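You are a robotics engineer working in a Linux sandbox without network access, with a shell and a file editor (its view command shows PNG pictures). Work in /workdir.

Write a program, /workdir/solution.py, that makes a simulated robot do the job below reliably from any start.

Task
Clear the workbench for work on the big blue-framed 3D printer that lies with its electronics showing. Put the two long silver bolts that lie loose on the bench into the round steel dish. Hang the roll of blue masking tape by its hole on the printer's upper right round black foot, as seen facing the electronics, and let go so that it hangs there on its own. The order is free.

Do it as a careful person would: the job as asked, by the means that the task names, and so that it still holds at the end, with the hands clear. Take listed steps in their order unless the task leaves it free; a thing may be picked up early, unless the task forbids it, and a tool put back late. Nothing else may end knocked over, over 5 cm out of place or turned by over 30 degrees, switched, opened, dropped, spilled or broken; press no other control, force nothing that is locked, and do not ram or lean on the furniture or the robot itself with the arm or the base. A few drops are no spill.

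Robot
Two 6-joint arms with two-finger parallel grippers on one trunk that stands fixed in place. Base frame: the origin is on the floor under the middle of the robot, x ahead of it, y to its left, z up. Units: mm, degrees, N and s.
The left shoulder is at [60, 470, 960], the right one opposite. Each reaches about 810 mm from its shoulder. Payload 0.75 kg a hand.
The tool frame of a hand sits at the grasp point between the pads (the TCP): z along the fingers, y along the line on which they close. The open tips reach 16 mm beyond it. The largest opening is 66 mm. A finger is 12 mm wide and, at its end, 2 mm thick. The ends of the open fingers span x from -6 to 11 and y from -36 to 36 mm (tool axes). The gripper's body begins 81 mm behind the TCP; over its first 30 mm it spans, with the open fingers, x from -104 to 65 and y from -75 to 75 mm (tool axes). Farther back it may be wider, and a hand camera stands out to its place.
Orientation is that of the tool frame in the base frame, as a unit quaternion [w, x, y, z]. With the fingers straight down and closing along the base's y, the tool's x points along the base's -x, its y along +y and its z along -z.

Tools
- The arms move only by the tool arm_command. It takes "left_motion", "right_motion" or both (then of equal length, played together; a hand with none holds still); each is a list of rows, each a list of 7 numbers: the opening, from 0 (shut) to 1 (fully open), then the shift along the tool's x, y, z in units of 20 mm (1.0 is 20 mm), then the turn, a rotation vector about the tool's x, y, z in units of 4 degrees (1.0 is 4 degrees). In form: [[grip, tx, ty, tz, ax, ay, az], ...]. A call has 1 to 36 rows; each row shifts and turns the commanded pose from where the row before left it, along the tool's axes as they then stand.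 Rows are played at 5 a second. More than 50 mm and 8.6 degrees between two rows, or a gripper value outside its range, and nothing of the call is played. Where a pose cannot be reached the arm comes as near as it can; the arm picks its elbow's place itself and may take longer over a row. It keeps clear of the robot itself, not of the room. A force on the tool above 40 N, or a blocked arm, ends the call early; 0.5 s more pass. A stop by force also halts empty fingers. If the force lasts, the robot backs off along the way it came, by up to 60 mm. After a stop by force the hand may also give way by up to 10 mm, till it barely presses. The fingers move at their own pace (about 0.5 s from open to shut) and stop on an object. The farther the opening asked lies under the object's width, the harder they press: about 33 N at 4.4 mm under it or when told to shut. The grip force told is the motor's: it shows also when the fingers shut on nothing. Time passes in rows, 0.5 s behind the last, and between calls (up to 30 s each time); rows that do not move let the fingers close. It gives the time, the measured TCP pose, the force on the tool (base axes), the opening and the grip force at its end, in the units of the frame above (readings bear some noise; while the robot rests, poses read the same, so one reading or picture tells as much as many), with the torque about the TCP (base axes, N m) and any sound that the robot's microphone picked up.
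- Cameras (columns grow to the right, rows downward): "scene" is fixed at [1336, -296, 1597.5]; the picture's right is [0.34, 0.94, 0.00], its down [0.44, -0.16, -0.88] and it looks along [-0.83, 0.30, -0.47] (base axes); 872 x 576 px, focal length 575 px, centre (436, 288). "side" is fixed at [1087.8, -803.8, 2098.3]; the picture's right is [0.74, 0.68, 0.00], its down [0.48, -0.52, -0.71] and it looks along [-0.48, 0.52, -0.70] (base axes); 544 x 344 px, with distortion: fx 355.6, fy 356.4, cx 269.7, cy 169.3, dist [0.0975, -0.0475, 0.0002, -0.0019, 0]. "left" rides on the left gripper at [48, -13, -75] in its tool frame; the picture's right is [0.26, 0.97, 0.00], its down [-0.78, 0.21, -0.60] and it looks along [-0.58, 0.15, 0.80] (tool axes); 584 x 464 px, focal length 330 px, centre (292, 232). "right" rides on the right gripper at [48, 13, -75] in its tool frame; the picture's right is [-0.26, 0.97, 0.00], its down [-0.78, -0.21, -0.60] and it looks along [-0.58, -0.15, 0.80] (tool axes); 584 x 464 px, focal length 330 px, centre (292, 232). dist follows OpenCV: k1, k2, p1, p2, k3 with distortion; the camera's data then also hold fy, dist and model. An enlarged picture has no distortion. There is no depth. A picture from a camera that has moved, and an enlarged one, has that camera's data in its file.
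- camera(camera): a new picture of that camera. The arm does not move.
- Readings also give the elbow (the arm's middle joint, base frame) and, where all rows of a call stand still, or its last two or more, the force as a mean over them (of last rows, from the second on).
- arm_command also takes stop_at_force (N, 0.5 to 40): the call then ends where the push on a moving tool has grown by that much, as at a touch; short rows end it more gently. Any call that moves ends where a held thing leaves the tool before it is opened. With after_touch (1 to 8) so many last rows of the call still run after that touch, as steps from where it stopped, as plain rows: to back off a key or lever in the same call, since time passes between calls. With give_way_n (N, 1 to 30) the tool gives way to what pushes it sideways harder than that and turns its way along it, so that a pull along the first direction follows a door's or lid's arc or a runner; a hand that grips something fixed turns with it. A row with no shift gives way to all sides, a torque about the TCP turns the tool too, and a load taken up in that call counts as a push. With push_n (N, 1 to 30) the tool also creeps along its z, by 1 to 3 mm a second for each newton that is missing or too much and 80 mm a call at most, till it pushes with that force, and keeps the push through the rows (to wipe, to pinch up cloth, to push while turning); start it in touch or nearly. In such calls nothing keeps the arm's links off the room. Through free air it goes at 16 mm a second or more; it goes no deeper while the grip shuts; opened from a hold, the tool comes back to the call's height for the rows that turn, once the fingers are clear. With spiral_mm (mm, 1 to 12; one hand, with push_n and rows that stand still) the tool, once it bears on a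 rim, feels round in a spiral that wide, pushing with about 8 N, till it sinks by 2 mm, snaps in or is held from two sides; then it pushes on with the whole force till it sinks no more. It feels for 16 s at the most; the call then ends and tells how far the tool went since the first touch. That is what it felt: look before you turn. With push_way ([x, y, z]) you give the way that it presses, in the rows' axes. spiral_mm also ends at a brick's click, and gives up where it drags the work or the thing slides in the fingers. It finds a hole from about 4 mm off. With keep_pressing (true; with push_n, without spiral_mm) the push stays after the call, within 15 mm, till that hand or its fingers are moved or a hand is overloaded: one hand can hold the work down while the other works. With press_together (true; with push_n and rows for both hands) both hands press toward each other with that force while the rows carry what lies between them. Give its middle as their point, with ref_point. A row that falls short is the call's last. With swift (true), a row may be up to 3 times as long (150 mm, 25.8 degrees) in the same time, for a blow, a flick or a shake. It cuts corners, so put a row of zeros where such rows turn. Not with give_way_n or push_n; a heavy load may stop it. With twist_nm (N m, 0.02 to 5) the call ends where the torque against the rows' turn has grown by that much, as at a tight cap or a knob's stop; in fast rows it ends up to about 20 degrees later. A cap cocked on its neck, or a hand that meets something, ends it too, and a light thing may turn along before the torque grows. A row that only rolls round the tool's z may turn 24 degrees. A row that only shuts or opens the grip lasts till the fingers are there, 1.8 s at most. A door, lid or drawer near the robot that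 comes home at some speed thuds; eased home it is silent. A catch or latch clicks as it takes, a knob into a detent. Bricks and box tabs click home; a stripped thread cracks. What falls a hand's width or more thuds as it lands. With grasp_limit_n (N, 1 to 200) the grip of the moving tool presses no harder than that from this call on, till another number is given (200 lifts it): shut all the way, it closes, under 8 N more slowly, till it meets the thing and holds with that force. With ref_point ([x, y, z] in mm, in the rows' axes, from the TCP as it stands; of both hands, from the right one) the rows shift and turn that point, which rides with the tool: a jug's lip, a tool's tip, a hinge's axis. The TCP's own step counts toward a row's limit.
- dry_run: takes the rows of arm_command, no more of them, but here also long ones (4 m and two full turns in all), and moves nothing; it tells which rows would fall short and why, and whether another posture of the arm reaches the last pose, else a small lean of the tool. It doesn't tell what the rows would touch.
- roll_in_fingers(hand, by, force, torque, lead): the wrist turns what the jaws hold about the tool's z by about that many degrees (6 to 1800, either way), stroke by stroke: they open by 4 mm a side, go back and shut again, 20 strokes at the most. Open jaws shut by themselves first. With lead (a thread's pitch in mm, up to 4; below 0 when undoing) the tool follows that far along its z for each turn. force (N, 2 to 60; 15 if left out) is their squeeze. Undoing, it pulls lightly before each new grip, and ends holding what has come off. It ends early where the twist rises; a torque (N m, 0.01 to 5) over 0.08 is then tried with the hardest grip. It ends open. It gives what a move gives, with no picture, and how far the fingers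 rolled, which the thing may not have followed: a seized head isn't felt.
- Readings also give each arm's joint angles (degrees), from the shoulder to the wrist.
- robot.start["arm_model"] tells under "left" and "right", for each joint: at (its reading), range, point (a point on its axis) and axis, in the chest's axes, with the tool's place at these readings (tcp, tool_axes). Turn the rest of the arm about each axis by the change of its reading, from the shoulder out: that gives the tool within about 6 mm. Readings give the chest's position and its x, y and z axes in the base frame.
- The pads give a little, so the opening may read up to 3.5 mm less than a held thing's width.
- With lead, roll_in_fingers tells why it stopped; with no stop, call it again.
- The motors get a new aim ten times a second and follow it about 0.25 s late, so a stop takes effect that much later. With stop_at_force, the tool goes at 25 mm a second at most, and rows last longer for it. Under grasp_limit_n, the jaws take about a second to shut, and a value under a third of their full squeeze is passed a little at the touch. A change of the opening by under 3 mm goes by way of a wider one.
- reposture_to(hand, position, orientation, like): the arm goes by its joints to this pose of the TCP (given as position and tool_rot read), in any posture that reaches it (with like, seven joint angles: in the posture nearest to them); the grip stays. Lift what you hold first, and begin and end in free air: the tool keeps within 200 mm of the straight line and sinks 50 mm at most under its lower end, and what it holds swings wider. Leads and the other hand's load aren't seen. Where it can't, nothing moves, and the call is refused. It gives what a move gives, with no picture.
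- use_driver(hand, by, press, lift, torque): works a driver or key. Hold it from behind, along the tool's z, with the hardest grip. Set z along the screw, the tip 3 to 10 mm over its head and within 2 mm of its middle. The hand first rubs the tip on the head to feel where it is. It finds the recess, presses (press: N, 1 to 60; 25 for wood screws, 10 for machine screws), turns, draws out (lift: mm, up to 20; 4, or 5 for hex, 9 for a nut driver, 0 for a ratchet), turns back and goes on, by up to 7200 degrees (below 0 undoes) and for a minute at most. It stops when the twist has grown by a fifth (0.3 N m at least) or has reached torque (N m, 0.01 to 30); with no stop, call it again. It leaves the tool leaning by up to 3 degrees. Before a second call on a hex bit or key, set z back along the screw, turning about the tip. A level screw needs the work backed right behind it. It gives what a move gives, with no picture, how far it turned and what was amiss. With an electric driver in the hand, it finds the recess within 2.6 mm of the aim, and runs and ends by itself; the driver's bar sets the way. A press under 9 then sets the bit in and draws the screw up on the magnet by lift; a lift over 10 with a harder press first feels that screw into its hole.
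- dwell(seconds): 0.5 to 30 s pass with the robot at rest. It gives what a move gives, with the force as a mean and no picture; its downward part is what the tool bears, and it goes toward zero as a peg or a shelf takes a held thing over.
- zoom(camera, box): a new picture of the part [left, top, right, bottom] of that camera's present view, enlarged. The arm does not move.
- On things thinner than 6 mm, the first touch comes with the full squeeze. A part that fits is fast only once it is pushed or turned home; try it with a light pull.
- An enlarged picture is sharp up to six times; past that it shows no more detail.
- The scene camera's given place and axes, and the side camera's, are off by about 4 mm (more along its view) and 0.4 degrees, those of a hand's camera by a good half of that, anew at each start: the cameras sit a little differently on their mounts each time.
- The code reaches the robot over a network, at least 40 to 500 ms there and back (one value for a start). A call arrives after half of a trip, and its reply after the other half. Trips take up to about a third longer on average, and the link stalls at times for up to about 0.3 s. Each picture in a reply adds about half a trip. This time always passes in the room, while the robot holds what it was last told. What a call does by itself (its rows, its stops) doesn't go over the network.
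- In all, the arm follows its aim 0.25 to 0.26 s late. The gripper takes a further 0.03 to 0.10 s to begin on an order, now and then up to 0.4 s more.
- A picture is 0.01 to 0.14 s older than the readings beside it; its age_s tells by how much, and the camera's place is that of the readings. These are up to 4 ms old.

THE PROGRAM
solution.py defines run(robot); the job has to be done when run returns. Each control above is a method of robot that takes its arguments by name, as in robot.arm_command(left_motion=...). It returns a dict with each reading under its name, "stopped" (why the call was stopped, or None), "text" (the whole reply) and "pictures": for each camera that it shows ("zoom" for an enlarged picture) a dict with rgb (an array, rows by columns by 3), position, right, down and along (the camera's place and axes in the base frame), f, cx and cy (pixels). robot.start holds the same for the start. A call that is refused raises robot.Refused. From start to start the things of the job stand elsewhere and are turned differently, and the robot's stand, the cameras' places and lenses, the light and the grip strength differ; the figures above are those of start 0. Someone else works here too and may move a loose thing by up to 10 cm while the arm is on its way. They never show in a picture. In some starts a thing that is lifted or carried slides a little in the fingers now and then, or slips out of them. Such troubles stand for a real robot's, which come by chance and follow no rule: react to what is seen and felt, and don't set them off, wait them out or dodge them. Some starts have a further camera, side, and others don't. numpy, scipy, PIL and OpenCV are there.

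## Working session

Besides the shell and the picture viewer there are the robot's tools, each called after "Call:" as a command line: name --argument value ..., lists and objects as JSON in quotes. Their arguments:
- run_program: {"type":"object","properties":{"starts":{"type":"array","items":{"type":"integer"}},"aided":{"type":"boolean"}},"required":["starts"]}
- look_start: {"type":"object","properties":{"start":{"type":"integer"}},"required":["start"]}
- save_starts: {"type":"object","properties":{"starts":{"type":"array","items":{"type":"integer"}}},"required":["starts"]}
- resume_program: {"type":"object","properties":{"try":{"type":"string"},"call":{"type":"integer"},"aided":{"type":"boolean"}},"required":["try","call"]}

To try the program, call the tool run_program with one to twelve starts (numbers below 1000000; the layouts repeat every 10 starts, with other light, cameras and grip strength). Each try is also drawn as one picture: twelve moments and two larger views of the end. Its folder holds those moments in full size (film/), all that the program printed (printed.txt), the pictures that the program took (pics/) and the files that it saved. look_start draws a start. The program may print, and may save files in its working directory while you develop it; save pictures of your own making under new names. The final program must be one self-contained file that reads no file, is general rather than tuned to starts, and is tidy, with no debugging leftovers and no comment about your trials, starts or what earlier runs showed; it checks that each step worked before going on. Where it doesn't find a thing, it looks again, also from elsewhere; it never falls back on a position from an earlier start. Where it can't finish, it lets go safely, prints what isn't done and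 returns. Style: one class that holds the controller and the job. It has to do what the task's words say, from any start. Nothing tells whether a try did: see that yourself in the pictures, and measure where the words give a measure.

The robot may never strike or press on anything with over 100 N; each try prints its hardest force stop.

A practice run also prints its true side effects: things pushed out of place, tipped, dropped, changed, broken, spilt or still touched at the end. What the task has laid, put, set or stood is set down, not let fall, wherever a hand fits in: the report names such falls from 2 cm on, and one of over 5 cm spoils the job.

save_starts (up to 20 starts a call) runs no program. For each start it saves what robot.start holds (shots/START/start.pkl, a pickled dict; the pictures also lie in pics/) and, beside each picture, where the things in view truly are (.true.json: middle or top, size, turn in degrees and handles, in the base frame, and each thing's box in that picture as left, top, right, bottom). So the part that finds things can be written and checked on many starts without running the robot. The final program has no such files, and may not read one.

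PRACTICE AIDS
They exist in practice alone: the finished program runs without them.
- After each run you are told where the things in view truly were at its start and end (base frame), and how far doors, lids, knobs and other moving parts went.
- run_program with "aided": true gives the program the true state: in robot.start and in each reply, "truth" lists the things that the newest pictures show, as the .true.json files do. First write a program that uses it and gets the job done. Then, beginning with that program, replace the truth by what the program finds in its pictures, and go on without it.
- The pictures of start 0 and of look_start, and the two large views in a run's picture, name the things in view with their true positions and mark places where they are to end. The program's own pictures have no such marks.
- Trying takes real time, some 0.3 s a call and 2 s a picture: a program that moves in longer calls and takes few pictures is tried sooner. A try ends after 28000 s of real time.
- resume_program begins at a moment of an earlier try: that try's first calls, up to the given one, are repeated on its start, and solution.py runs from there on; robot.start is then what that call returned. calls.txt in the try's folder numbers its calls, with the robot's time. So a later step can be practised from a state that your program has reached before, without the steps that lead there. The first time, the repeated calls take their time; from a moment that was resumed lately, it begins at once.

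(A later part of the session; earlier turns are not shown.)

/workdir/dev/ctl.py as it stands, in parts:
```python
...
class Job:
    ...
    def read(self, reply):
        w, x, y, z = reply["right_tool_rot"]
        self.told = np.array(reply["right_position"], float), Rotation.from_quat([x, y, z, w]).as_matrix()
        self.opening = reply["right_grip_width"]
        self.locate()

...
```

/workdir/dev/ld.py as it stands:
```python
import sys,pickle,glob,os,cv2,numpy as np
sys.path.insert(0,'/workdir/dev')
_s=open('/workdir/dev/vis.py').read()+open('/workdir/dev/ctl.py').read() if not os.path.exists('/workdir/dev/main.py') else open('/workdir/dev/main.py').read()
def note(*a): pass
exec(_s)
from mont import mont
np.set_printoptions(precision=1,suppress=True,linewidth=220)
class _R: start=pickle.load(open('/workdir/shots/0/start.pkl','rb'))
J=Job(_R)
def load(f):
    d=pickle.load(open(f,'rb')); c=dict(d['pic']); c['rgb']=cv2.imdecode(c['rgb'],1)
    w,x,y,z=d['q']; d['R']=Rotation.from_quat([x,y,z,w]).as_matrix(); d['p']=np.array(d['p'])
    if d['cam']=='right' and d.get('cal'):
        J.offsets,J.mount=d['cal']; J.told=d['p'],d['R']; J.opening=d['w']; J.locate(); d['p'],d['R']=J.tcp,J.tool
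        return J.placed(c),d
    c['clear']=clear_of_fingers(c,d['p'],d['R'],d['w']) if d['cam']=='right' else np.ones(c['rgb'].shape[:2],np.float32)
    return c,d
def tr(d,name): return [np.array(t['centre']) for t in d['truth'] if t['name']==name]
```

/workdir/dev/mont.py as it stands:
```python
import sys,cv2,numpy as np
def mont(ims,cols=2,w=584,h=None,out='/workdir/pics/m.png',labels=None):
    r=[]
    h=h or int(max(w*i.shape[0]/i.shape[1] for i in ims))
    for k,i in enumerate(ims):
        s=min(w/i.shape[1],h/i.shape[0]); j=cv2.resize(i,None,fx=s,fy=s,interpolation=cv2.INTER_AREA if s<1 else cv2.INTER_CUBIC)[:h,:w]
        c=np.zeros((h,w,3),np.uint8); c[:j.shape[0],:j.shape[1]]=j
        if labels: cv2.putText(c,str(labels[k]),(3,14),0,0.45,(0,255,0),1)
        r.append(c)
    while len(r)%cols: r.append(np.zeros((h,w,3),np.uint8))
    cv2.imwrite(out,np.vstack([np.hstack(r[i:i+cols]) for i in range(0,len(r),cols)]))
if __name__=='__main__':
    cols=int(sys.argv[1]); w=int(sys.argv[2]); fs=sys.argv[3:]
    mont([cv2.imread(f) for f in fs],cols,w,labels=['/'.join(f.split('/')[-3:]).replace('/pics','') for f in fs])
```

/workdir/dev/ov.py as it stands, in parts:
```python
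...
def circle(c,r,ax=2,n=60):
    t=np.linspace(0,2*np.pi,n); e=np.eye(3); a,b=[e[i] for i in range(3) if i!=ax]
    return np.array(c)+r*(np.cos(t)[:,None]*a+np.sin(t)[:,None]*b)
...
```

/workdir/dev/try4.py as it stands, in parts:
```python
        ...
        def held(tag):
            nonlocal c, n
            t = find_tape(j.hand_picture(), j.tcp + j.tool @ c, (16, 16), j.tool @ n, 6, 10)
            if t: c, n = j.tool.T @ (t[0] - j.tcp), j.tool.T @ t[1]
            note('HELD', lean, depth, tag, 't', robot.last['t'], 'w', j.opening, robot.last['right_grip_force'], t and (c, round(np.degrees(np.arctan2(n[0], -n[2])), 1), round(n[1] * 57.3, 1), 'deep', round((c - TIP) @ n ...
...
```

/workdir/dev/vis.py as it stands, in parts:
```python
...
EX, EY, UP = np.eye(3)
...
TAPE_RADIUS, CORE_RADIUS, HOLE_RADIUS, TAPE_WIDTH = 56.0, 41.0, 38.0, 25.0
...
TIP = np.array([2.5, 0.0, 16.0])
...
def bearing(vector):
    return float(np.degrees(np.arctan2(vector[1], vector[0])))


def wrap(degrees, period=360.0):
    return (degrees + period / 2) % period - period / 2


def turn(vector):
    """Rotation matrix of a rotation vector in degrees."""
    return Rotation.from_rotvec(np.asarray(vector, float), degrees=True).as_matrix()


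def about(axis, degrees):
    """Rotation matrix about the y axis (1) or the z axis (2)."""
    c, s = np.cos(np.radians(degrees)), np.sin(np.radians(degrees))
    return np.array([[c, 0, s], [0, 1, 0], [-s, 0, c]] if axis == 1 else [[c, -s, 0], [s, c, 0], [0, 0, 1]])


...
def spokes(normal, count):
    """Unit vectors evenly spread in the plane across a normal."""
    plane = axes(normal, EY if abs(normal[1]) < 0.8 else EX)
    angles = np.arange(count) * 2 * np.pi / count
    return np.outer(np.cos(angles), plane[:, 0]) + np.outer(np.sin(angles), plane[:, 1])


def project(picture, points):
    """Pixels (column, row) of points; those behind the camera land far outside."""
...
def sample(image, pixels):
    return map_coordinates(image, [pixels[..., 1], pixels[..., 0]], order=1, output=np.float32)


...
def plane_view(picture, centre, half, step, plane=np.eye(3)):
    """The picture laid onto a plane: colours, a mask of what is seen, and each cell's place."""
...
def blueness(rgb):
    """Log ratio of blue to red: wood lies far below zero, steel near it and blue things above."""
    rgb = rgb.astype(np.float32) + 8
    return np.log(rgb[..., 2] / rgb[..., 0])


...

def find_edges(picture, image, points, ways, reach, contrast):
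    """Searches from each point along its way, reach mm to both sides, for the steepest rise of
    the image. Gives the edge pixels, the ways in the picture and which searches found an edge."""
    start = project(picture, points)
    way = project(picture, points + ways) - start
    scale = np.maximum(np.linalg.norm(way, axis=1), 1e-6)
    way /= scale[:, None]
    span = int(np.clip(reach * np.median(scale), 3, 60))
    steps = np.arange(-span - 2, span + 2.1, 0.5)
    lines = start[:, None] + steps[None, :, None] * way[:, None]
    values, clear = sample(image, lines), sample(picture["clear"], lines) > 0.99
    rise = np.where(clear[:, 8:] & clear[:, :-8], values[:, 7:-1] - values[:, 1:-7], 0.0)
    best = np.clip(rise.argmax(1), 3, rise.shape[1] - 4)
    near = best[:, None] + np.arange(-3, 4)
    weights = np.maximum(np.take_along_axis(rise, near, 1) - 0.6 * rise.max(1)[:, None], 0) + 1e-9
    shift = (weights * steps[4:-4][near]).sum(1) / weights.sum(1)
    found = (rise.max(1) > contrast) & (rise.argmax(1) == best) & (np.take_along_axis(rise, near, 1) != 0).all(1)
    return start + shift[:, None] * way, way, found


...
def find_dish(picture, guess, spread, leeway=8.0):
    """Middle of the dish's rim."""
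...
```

View /workdir/pics/m.png

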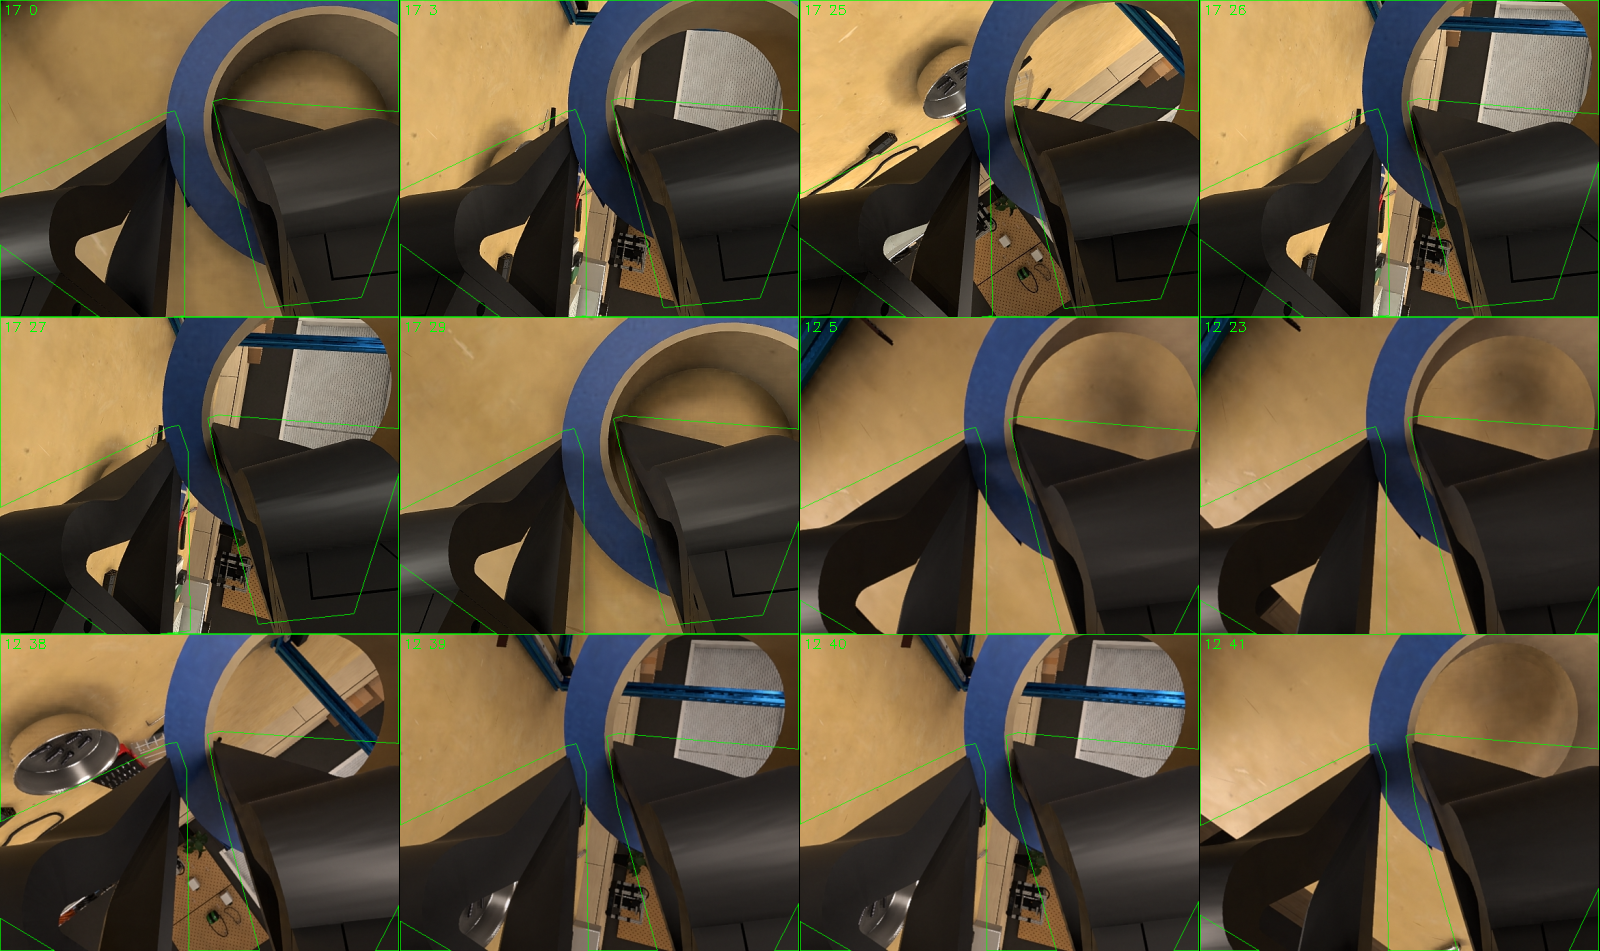

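```bash
cd /workdir/dev; python3 - <<'EOF'
s=open('vis.py').read()
s=s.replace('''    values, clear = sample(image, lines), sample(picture["clear"], lines) > 0.99
    rise = np.where(clear[:, 8:] & clear[:, :-8], values[:, 7:-1] - values[:, 1:-7], 0.0)
''','''    clear = sample(picture["clear"], lines) > 0.99
    rise = np.where(clear[:, 8:] & clear[:, :-8], step_between(image, lines[:, 1:-7], lines[:, 7:-1]), 0.0)
''')
s=s.replace('''def find_edges(''','''def step_between(image, before, after):
    """How much a plain image rises from one set of pixels to the other, or a coloured one changes."""
    if image.ndim == 2:
        return sample(image, after) - sample(image, before)
    return np.linalg.norm([step_between(image[..., k], before, after) for k in range(3)], axis=0)


def find_edges(''')
s+='''

def find_held_tape(picture, tcp, tool, lean, depth):
    """Middle and axis of the near face of the tape whose wall is between the pads. The search
    starts from how far the fingers lean against its axis and how deep their tips reach in."""
    rgb = cv2.GaussianBlur(picture["rgb"], (0, 0), 0.8).astype(np.float32)
    blue, out = np.clip(blueness(rgb), -0.4, 0.6), spokes(UP, 120)
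    colour = np.log(rgb + 15)
    lens = tool.T @ (picture["position"] - tcp)

    def pose(v):
        frame = about(1, 180 - v[0]) @ turn(v[1] * EX)
        return TIP + frame @ [v[3] + 0.5 * v[2] * np.tan(np.radians(v[0])), v[4], v[2]], frame

    def edges(v):
        middle, frame = pose(v)
        ways, eye = out @ frame.T, frame.T @ (lens - middle)
        through = eye + (HOLE_RADIUS * out - TAPE_WIDTH * UP - eye) * eye[2] / (eye[2] + TAPE_WIDTH)
        open_to_view = np.linalg.norm(through, axis=1) < HOLE_RADIUS - 1
        rings = ((blue, CORE_RADIUS * ways, ways, 0.25), (blue, TAPE_RADIUS * ways, -ways, 0.25),
                 (colour, (HOLE_RADIUS * ways - TAPE_WIDTH * frame[:, 2]) + 1e4 * ~open_to_view[:, None] * EY, ways, 0.12))
        return [(image, tcp + (middle + ring) @ tool.T, way @ tool.T, contrast) for image, ring, way, contrast in rings]

    def strength(v, width):
        total = 0.0
        for image, points, ways, contrast in edges(v):
            before, after = project(picture, points - width * ways), project(picture, points + width * ways)
            clear = sample(picture["clear"], before) * sample(picture["clear"], after)
            total += (clear * np.clip(step_between(image, before, after) / contrast - 0.3, -0.5, 2)).sum() / max(clear.sum(), 12)
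        return total / 6 - 0.01 * (((v - usual) / spread) ** 2).sum()

    usual, spread = np.array([lean, -1.0, depth, 0.0, 45.5]), np.array([15.0, 4.0, 5.0, 3.0, 1.5])
    grid = [np.array([a, -1.0, d, s, 45.5]) for a in range(6, 51, 4) for d in range(8, 24, 3) for s in (-3, 0, 3)]
    values = max(grid, key=lambda v: strength(v, 2.0))
    for width in (2.0, 1.0, 0.5):
        simplex = np.vstack([values, values + np.diag(spread * width / 6)])
        values = minimize(lambda v: -strength(v, width), values, method="Nelder-Mead", options={"initial_simplex": simplex, "xatol": 0.1, "fatol": 0.002}).x
    middle, frame = pose(values)
    return middle, frame[:, 2], values, strength(values, 0.5)
'''
open('vis.py','w').write(s)
EOF
cat > t17.py <<'EOF'
from ld import *
import time
ims=[];lab=[]
for run in ('008_start1','008_start2','008_start17','009_start17','009_start12'):
    fs=sorted(glob.glob(f'/workdir/runs/{run}/*held.pkl'))
    for k,f in enumerate(fs):
        if run[2]=='9' and k%6 not in (0,3): continue
        c,d=load(f); t0=time.time(); m,n,v,s=find_held_tape(c,d['p'],d['R'],35,17); t0=time.time()-t0
        T=[t for t in d['truth'] if t['name']=='masking tape']; N=d['R']@n
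        if T: print(run[2:],k,'w',d['w'],v,round(s,2),'err',d['p']+d['R']@(m-12.5*n)-T[0]['centre'],'tilt',round(np.degrees(np.arccos(N[2]))),T[0]['tilt'],'yaw',round(wrap(bearing(N)+90)),T[0]['yaw'],round(t0,1))
        if (run,k) in (('008_start1',4),('008_start2',4),('008_start17',3),('008_start17',5),('009_start17',27),('009_start12',39)):
            im=c['rgb'][...,::-1].copy(); o=spokes(N,200); M=d['p']+d['R']@m
            for P in (M+41*o,M+56*o,M+38*o-25*N):
                for u in project(c,P): cv2.circle(im,tuple(int(x) for x in u.round()),1,(0,255,0),-1)
            ims.append(im)
mont(ims,3,500)
EOF
python3 t17.py
```

```text
8_start1 0 w 19.0 [40.9 -0.3 15.   4.8 44.6] 0.84 err [-0.7  1.9  0.4] tilt 1 0 yaw 107 -103.0 0.2
8_start1 1 w 19.3 [41.1  0.5 14.3  4.1 44.4] 0.94 err [0.1 1.9 0.4] tilt 2 1 yaw 135 -103.0 0.2
8_start1 2 w 19.3 [39.6 -1.  15.3  4.1 45.1] 0.94 err [-1.9 -3.5  2.2] tilt 89 90 yaw -90 -90.0 0.1
8_start1 3 w 18.7 [35.8 -1.4 15.3  3.1 46.3] 0.92 err [-3.1 -2.4  2. ] tilt 87 88 yaw -87 -86.0 0.2
8_start1 4 w 18.7 [36.  -1.4 15.9  2.8 45.7] 0.92 err [-2.8 -2.6  1.9] tilt 87 88 yaw -87 -86.0 0.2
8_start1 5 w 18.7 [36.6 -0.6 14.6  2.2 45.7] 0.96 err [-2.3 -1.8  1.9] tilt 89 89 yaw -87 -86.0 0.2
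8_start2 0 w 20.0 [40.5  0.8 13.6  4.5 44.5] 0.81 err [-7.5 -2.9 -0.5] tilt 1 0 yaw -143 -101.0 0.2
8_start2 1 w 20.0 [41.2  0.5 14.2  4.  45.1] 0.97 err [-8.  -2.8  0.1] tilt 2 1 yaw 152 -101.0 0.2
8_start2 2 w 18.9 [35.  -2.  15.3  0.2 46.8] 0.9 err [-9.1 -0.3 -0.9] tilt 86 86 yaw -86 -80.0 0.2
8_start2 3 w 18.9 [34.6 -1.3 15.2  0.5 46.3] 0.85 err [-9.3 -0.3 -1. ] tilt 89 89 yaw -90 -88.0 0.2
8_start2 4 w 18.5 [32.5 -1.6 13.7  0.2 46.1] 0.76 err [-6.1 -0.  -1.4] tilt 88 90 yaw -87 -88.0 0.2
8_start2 5 w 18.5 [33.4 -0.2 14.3 -0.1 46.5] 0.88 err [-8.4  0.1 -1.3] tilt 91 91 yaw -87 -89.0 0.2
8_start17 0 w 19.0 [41.9 -0.  17.5  4.6 44.5] 0.78 err [-0.9 -1.9  0.4] tilt 2 0 yaw 140 -105.0 0.2
8_start17 1 w 19.0 [40.6 -0.4 18.4  3.5 44.7] 0.81 err [-0.3 -1.3  1.4] tilt 4 1 yaw 112 -104.0 0.2
8_start17 2 w 15.9 [21.8 -1.3 15.2  1.9 45.8] 0.95 err [-1.6 -0.8 -0.7] tilt 87 87 yaw -72 -71.0 0.1
8_start17 3 w 15.6 [34.5  1.2 18.8 -3.6 44.6] 0.41 err [-8.4  1.2  1.4] tilt 92 88 yaw -101 -88.0 0.2
8_start17 4 w 15.8 [26.  -2.  15.2  0.6 45.6] 0.76 err [ 1.4 -0.9 -1. ] tilt 89 93 yaw -92 -88.0 0.1
8_start17 5 w 15.9 [17.4  0.8 16.7  1.3 45.9] 0.8 err [-1.1  0.1 -0.9] tilt 92 94 yaw -83 -87.0 0.1
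9_start17 0 w 20.2 [40.7  0.6 16.1  6.  44.4] 0.81 err [-1.8 -1.7  0.3] tilt 1 0 yaw -144 -97.0 0.2
9_start17 3 w 18.9 [30.6 -1.9 16.6  1.6 45.8] 0.95 err [-0.7 -2.2  0.4] tilt 85 85 yaw -82 -76.0 0.2
9_start17 6 w 18.7 [40.2 -0.1 11.5  1.9 46.2] 0.85 err [-1.6 -1.6  0.7] tilt 0 0 yaw -173 -91.0 0.2
9_start17 9 w 0.1 [19.1 -0.7 18.2  0.  44.9] 0.12 err [-93.9  -5.6 208.4] tilt 81 0 yaw -71 -63.0 0.1
9_start17 12 w 18.7 [28.6 -0.3 17.2  0.2 45.9] 0.97 err [-1.5 -1.5  0.3] tilt 2 3 yaw -31 -63.0 0.1
9_start17 15 w 18.2 [23.4  0.  18.1  0.3 46.4] 0.93 err [-1.  -1.3  0.1] tilt 83 84 yaw -75 -43.0 0.1
9_start17 18 w 17.7 [31.7 -0.6 12.7 -0.4 46.5] 0.96 err [-0.9 -2.   1.4] tilt 2 0 yaw 118 -59.0 0.2
9_start17 21 w 17.5 [30.8  1.1 11.5 -0.4 46.5] 0.83 err [-0.5 -1.3  0.3] tilt 87 88 yaw -81 -45.0 0.2
9_start17 24 w 17.7 [21.2 -0.3 17.5  0.3 45.9] 0.98 err [-2.  -1.   0.6] tilt 2 1 yaw 139 -58.0 0.2
9_start17 27 w 16.0 [13.3  1.2 15.5 -2.3 45.5] 0.79 err [ 0.5 -0.5 -1. ] tilt 81 82 yaw -64 30.0 0.2
9_start17 30 w 20.8 [40.8  0.9 19.8  7.1 43.6] 0.87 err [-1.2 -2.2  0.7] tilt 1 1 yaw 160 -47.0 0.2
9_start17 33 w 19.9 [35.8 -0.3 19.2  5.3 44.3] 0.89 err [-1.1 -1.5  0.1] tilt 87 87 yaw -87 78.0 0.1
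9_start17 36 w 16.7 [36.7 -0.3 15.7  3.2 44.9] 0.94 err [-1.  -1.2  1.6] tilt 2 0 yaw 131 -51.0 0.1
9_start17 39 w 16.5 [32.8 -0.1 14.9  3.2 45.1] 0.91 err [-0.9 -1.5  0.3] tilt 86 86 yaw -84 58.0 0.2
9_start12 0 w 19.3 [40.8  0.4 14.8  4.1 45.4] 0.83 err [-5.5 -5.8 -1.1] tilt 1 1 yaw -164 -93.0 0.2
9_start12 3 w 17.8 [34.8  0.1 14.9  2.6 46.1] 0.94 err [-5.1 -4.4  0.2] tilt 89 89 yaw -86 -82.0 0.2
9_start12 6 w 17.8 [40.  -0.9 10.5  2.8 46.4] 0.85 err [-5.9 -6.2 -0.6] tilt 1 0 yaw 59 -87.0 0.2
9_start12 9 w 17.2 [36.6  4.8  9.4  1.7 47.1] 0.87 err [-4.8 -4.8  0.3] tilt 94 94 yaw -86 -91.0 0.2
9_start12 12 w 17.5 [31.5 -1.  16.7  1.9 45.3] 0.82 err [-6.1 -6.1 -1.3] tilt 2 0 yaw 114 -86.0 0.2
9_start12 15 w 17.4 [30.4  0.5 14.9  3.3 46.3] 0.94 err [-4.  -4.7  0.5] tilt 87 87 yaw -81 -75.0 0.1
9_start12 18 w 17.5 [29.1  0.3 11.   0.8 45.6] 0.81 err [-5.8 -6.  -2.2] tilt 1 0 yaw -48 -85.0 0.2
9_start12 21 w 16.9 [29.8  0.5 12.4  0.6 46.1] 0.94 err [-5.3 -5.3  0.2] tilt 87 88 yaw -80 -75.0 0.2
9_start12 24 w 16.8 [20.1 -0.9 17.   0.1 45.7] 0.81 err [-5.3 -5.5 -1. ] tilt 1 0 yaw 60 -84.0 0.1
9_start12 27 w 16.7 [20.9 -0.5 16.3  0.2 46.2] 0.95 err [-5.1 -5.1  0.7] tilt 83 84 yaw -72 -61.0 0.2
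9_start12 30 w 17.8 [40.8  0.1 15.5  5.6 45.3] 0.87 err [-5.7 -6.  -1. ] tilt 0 0 yaw -151 -88.0 0.2
9_start12 33 w 15.9 [28.8  0.3 15.2  3.6 46.3] 0.92 err [-4.5 -4.9  0.5] tilt 87 87 yaw -79 -74.0 0.2
9_start12 36 w 16.2 [34.3 -1.3 13.9  3.7 45.6] 0.81 err [-5.8 -6.8 -0.9] tilt 1 0 yaw 30 -83.0 0.1
9_start12 39 w 15.5 [13.6 -1.1 11.6  0.1 46.1] 0.91 err [-4.6 -4.8 -0.1] tilt 80 80 yaw -65 -48.0 0.1
```

View /workdir/pics/m.png

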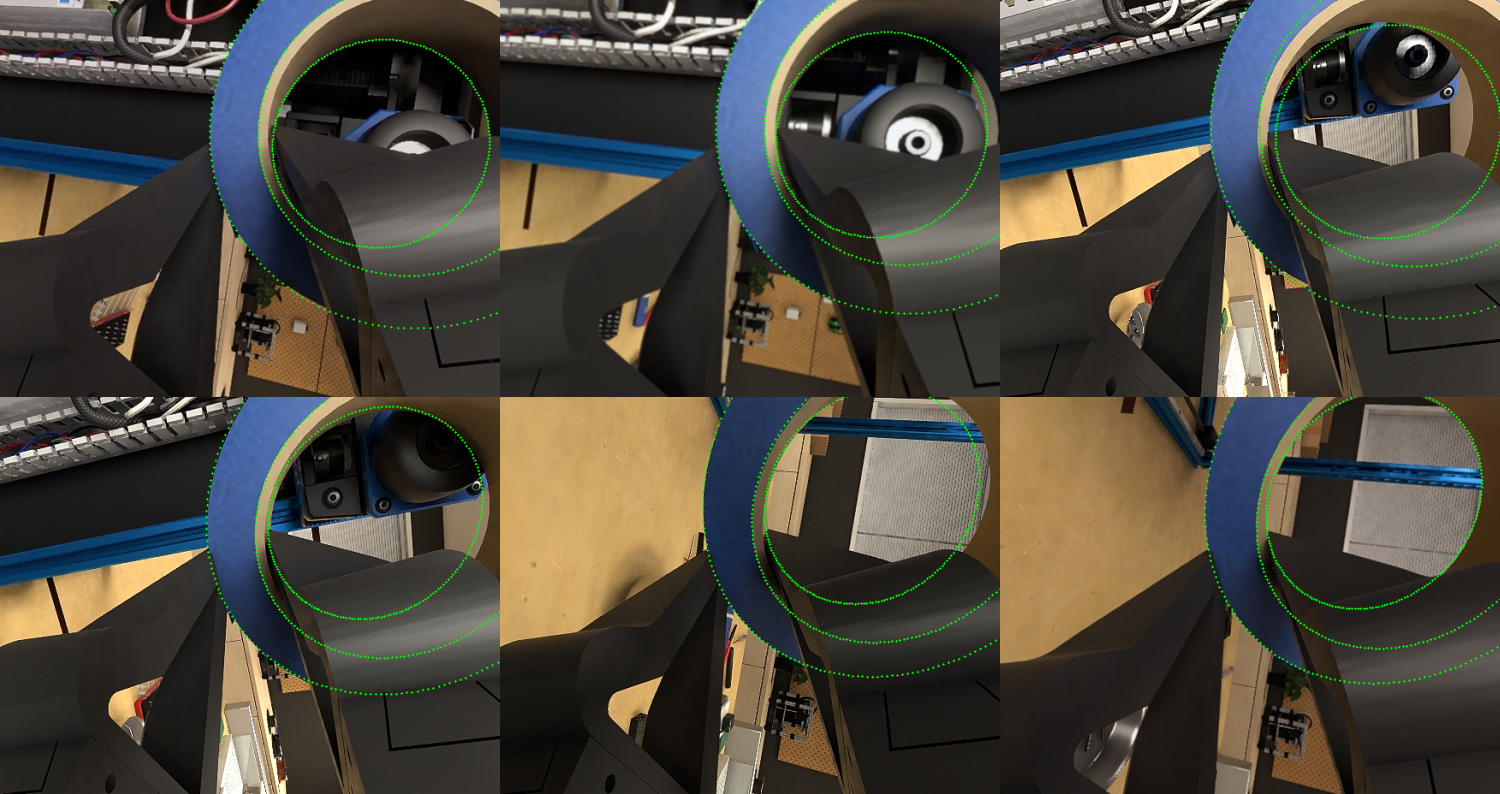

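```bash
cd /workdir/dev; python3 - <<'EOF'
s=open('vis.py').read()
a=s.index("    values = max(grid, key=lambda v: strength(v, 2.0))")
s=s[:a]+'''    fits = sorted(grid, key=lambda v: -strength(v, 2.0))[:6]
    for width in (2.0, 1.0, 0.5):
        fits = [minimize(lambda v: -strength(v, width), fit, method="Nelder-Mead", options={
            "initial_simplex": np.vstack([fit, fit + np.diag(spread * width / 6)]), "xatol": 0.1, "fatol": 0.002}).x for fit in fits]
    values = max(fits, key=lambda v: strength(v, 0.5))
    middle, frame = pose(values)
    return middle, frame[:, 2], values, strength(values, 0.5)
'''
open('vis.py','w').write(s)
EOF
python3 t17.py | grep -E '^8_start17|^9_start17 27'
cat > t18.py <<'EOF'
from ld import *
ims=[]
for run in ('008_start1','008_start2','008_start17'):
    f=sorted(glob.glob(f'/workdir/runs/{run}/*rightZ_run.pkl'))[-1]; c,d=load(f)
    T=tr(d,'bolt dish')[0].astype(float); T[2]=887; r=find_dish(c,T,(20,20),2); print(r[0]-T,r[1:],c['position']-T)
    ims.append(c['rgb'][...,::-1].copy())
    col,seen,pl=plane_view(c,r[0]-25*UP,62,0.25); col=col.copy()
    for R in (40,44,48): cv2.circle(col,(248,248),R*4,(0,255,0),1)
    ims.append(col[...,::-1].copy())
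mont(ims,4,400)
EOF
python3 t18.py
```

```text
8_start17 0 w 19.0 [41.3  1.  15.9  5.2 44. ] 0.81 err [-1.2 -1.5 -0.5] tilt 2 0 yaw 174 -105.0 0.6
8_start17 1 w 19.0 [40.   0.9 17.5  4.5 44.1] 0.93 err [-1.2 -1.3  1.4] tilt 2 1 yaw 128 -104.0 0.6
8_start17 2 w 15.9 [21.8 -1.3 15.2  1.9 45.8] 0.95 err [-1.6 -0.8 -0.7] tilt 87 87 yaw -72 -71.0 0.5
8_start17 3 w 15.6 [18.4  5.8 15.5  0.5 44. ] 0.69 err [-7.9 -1.2  0.6] tilt 96 88 yaw -85 -88.0 0.6
8_start17 4 w 15.8 [20.7  2.3 15.2  1.5 46.4] 0.91 err [-1.7 -1.2 -0.4] tilt 93 93 yaw -86 -88.0 0.6
8_start17 5 w 15.9 [19.9  2.2 16.2  1.3 46.4] 0.9 err [-1.9 -0.  -0.6] tilt 93 94 yaw -86 -87.0 0.5
9_start17 27 w 16.0 [10.9  2.3 16.7 -2.4 46.1] 0.89 err [-1.4 -1.2 -0.2] tilt 81 82 yaw -61 30.0 0.5
[-0.7  1.   1.9] (np.float32(0.99227285), 0.9) [-74.4 -18.6 193.5]
[-0.7 -1.3  7.3] (np.float32(0.9889972), 0.8833333333333333) [-59.6 -25.2 181.6]
[-0.9 -3.4  4.3] (np.float32(0.9998166), 0.6583333333333333) [-130.4  -56.3  196.3]
```

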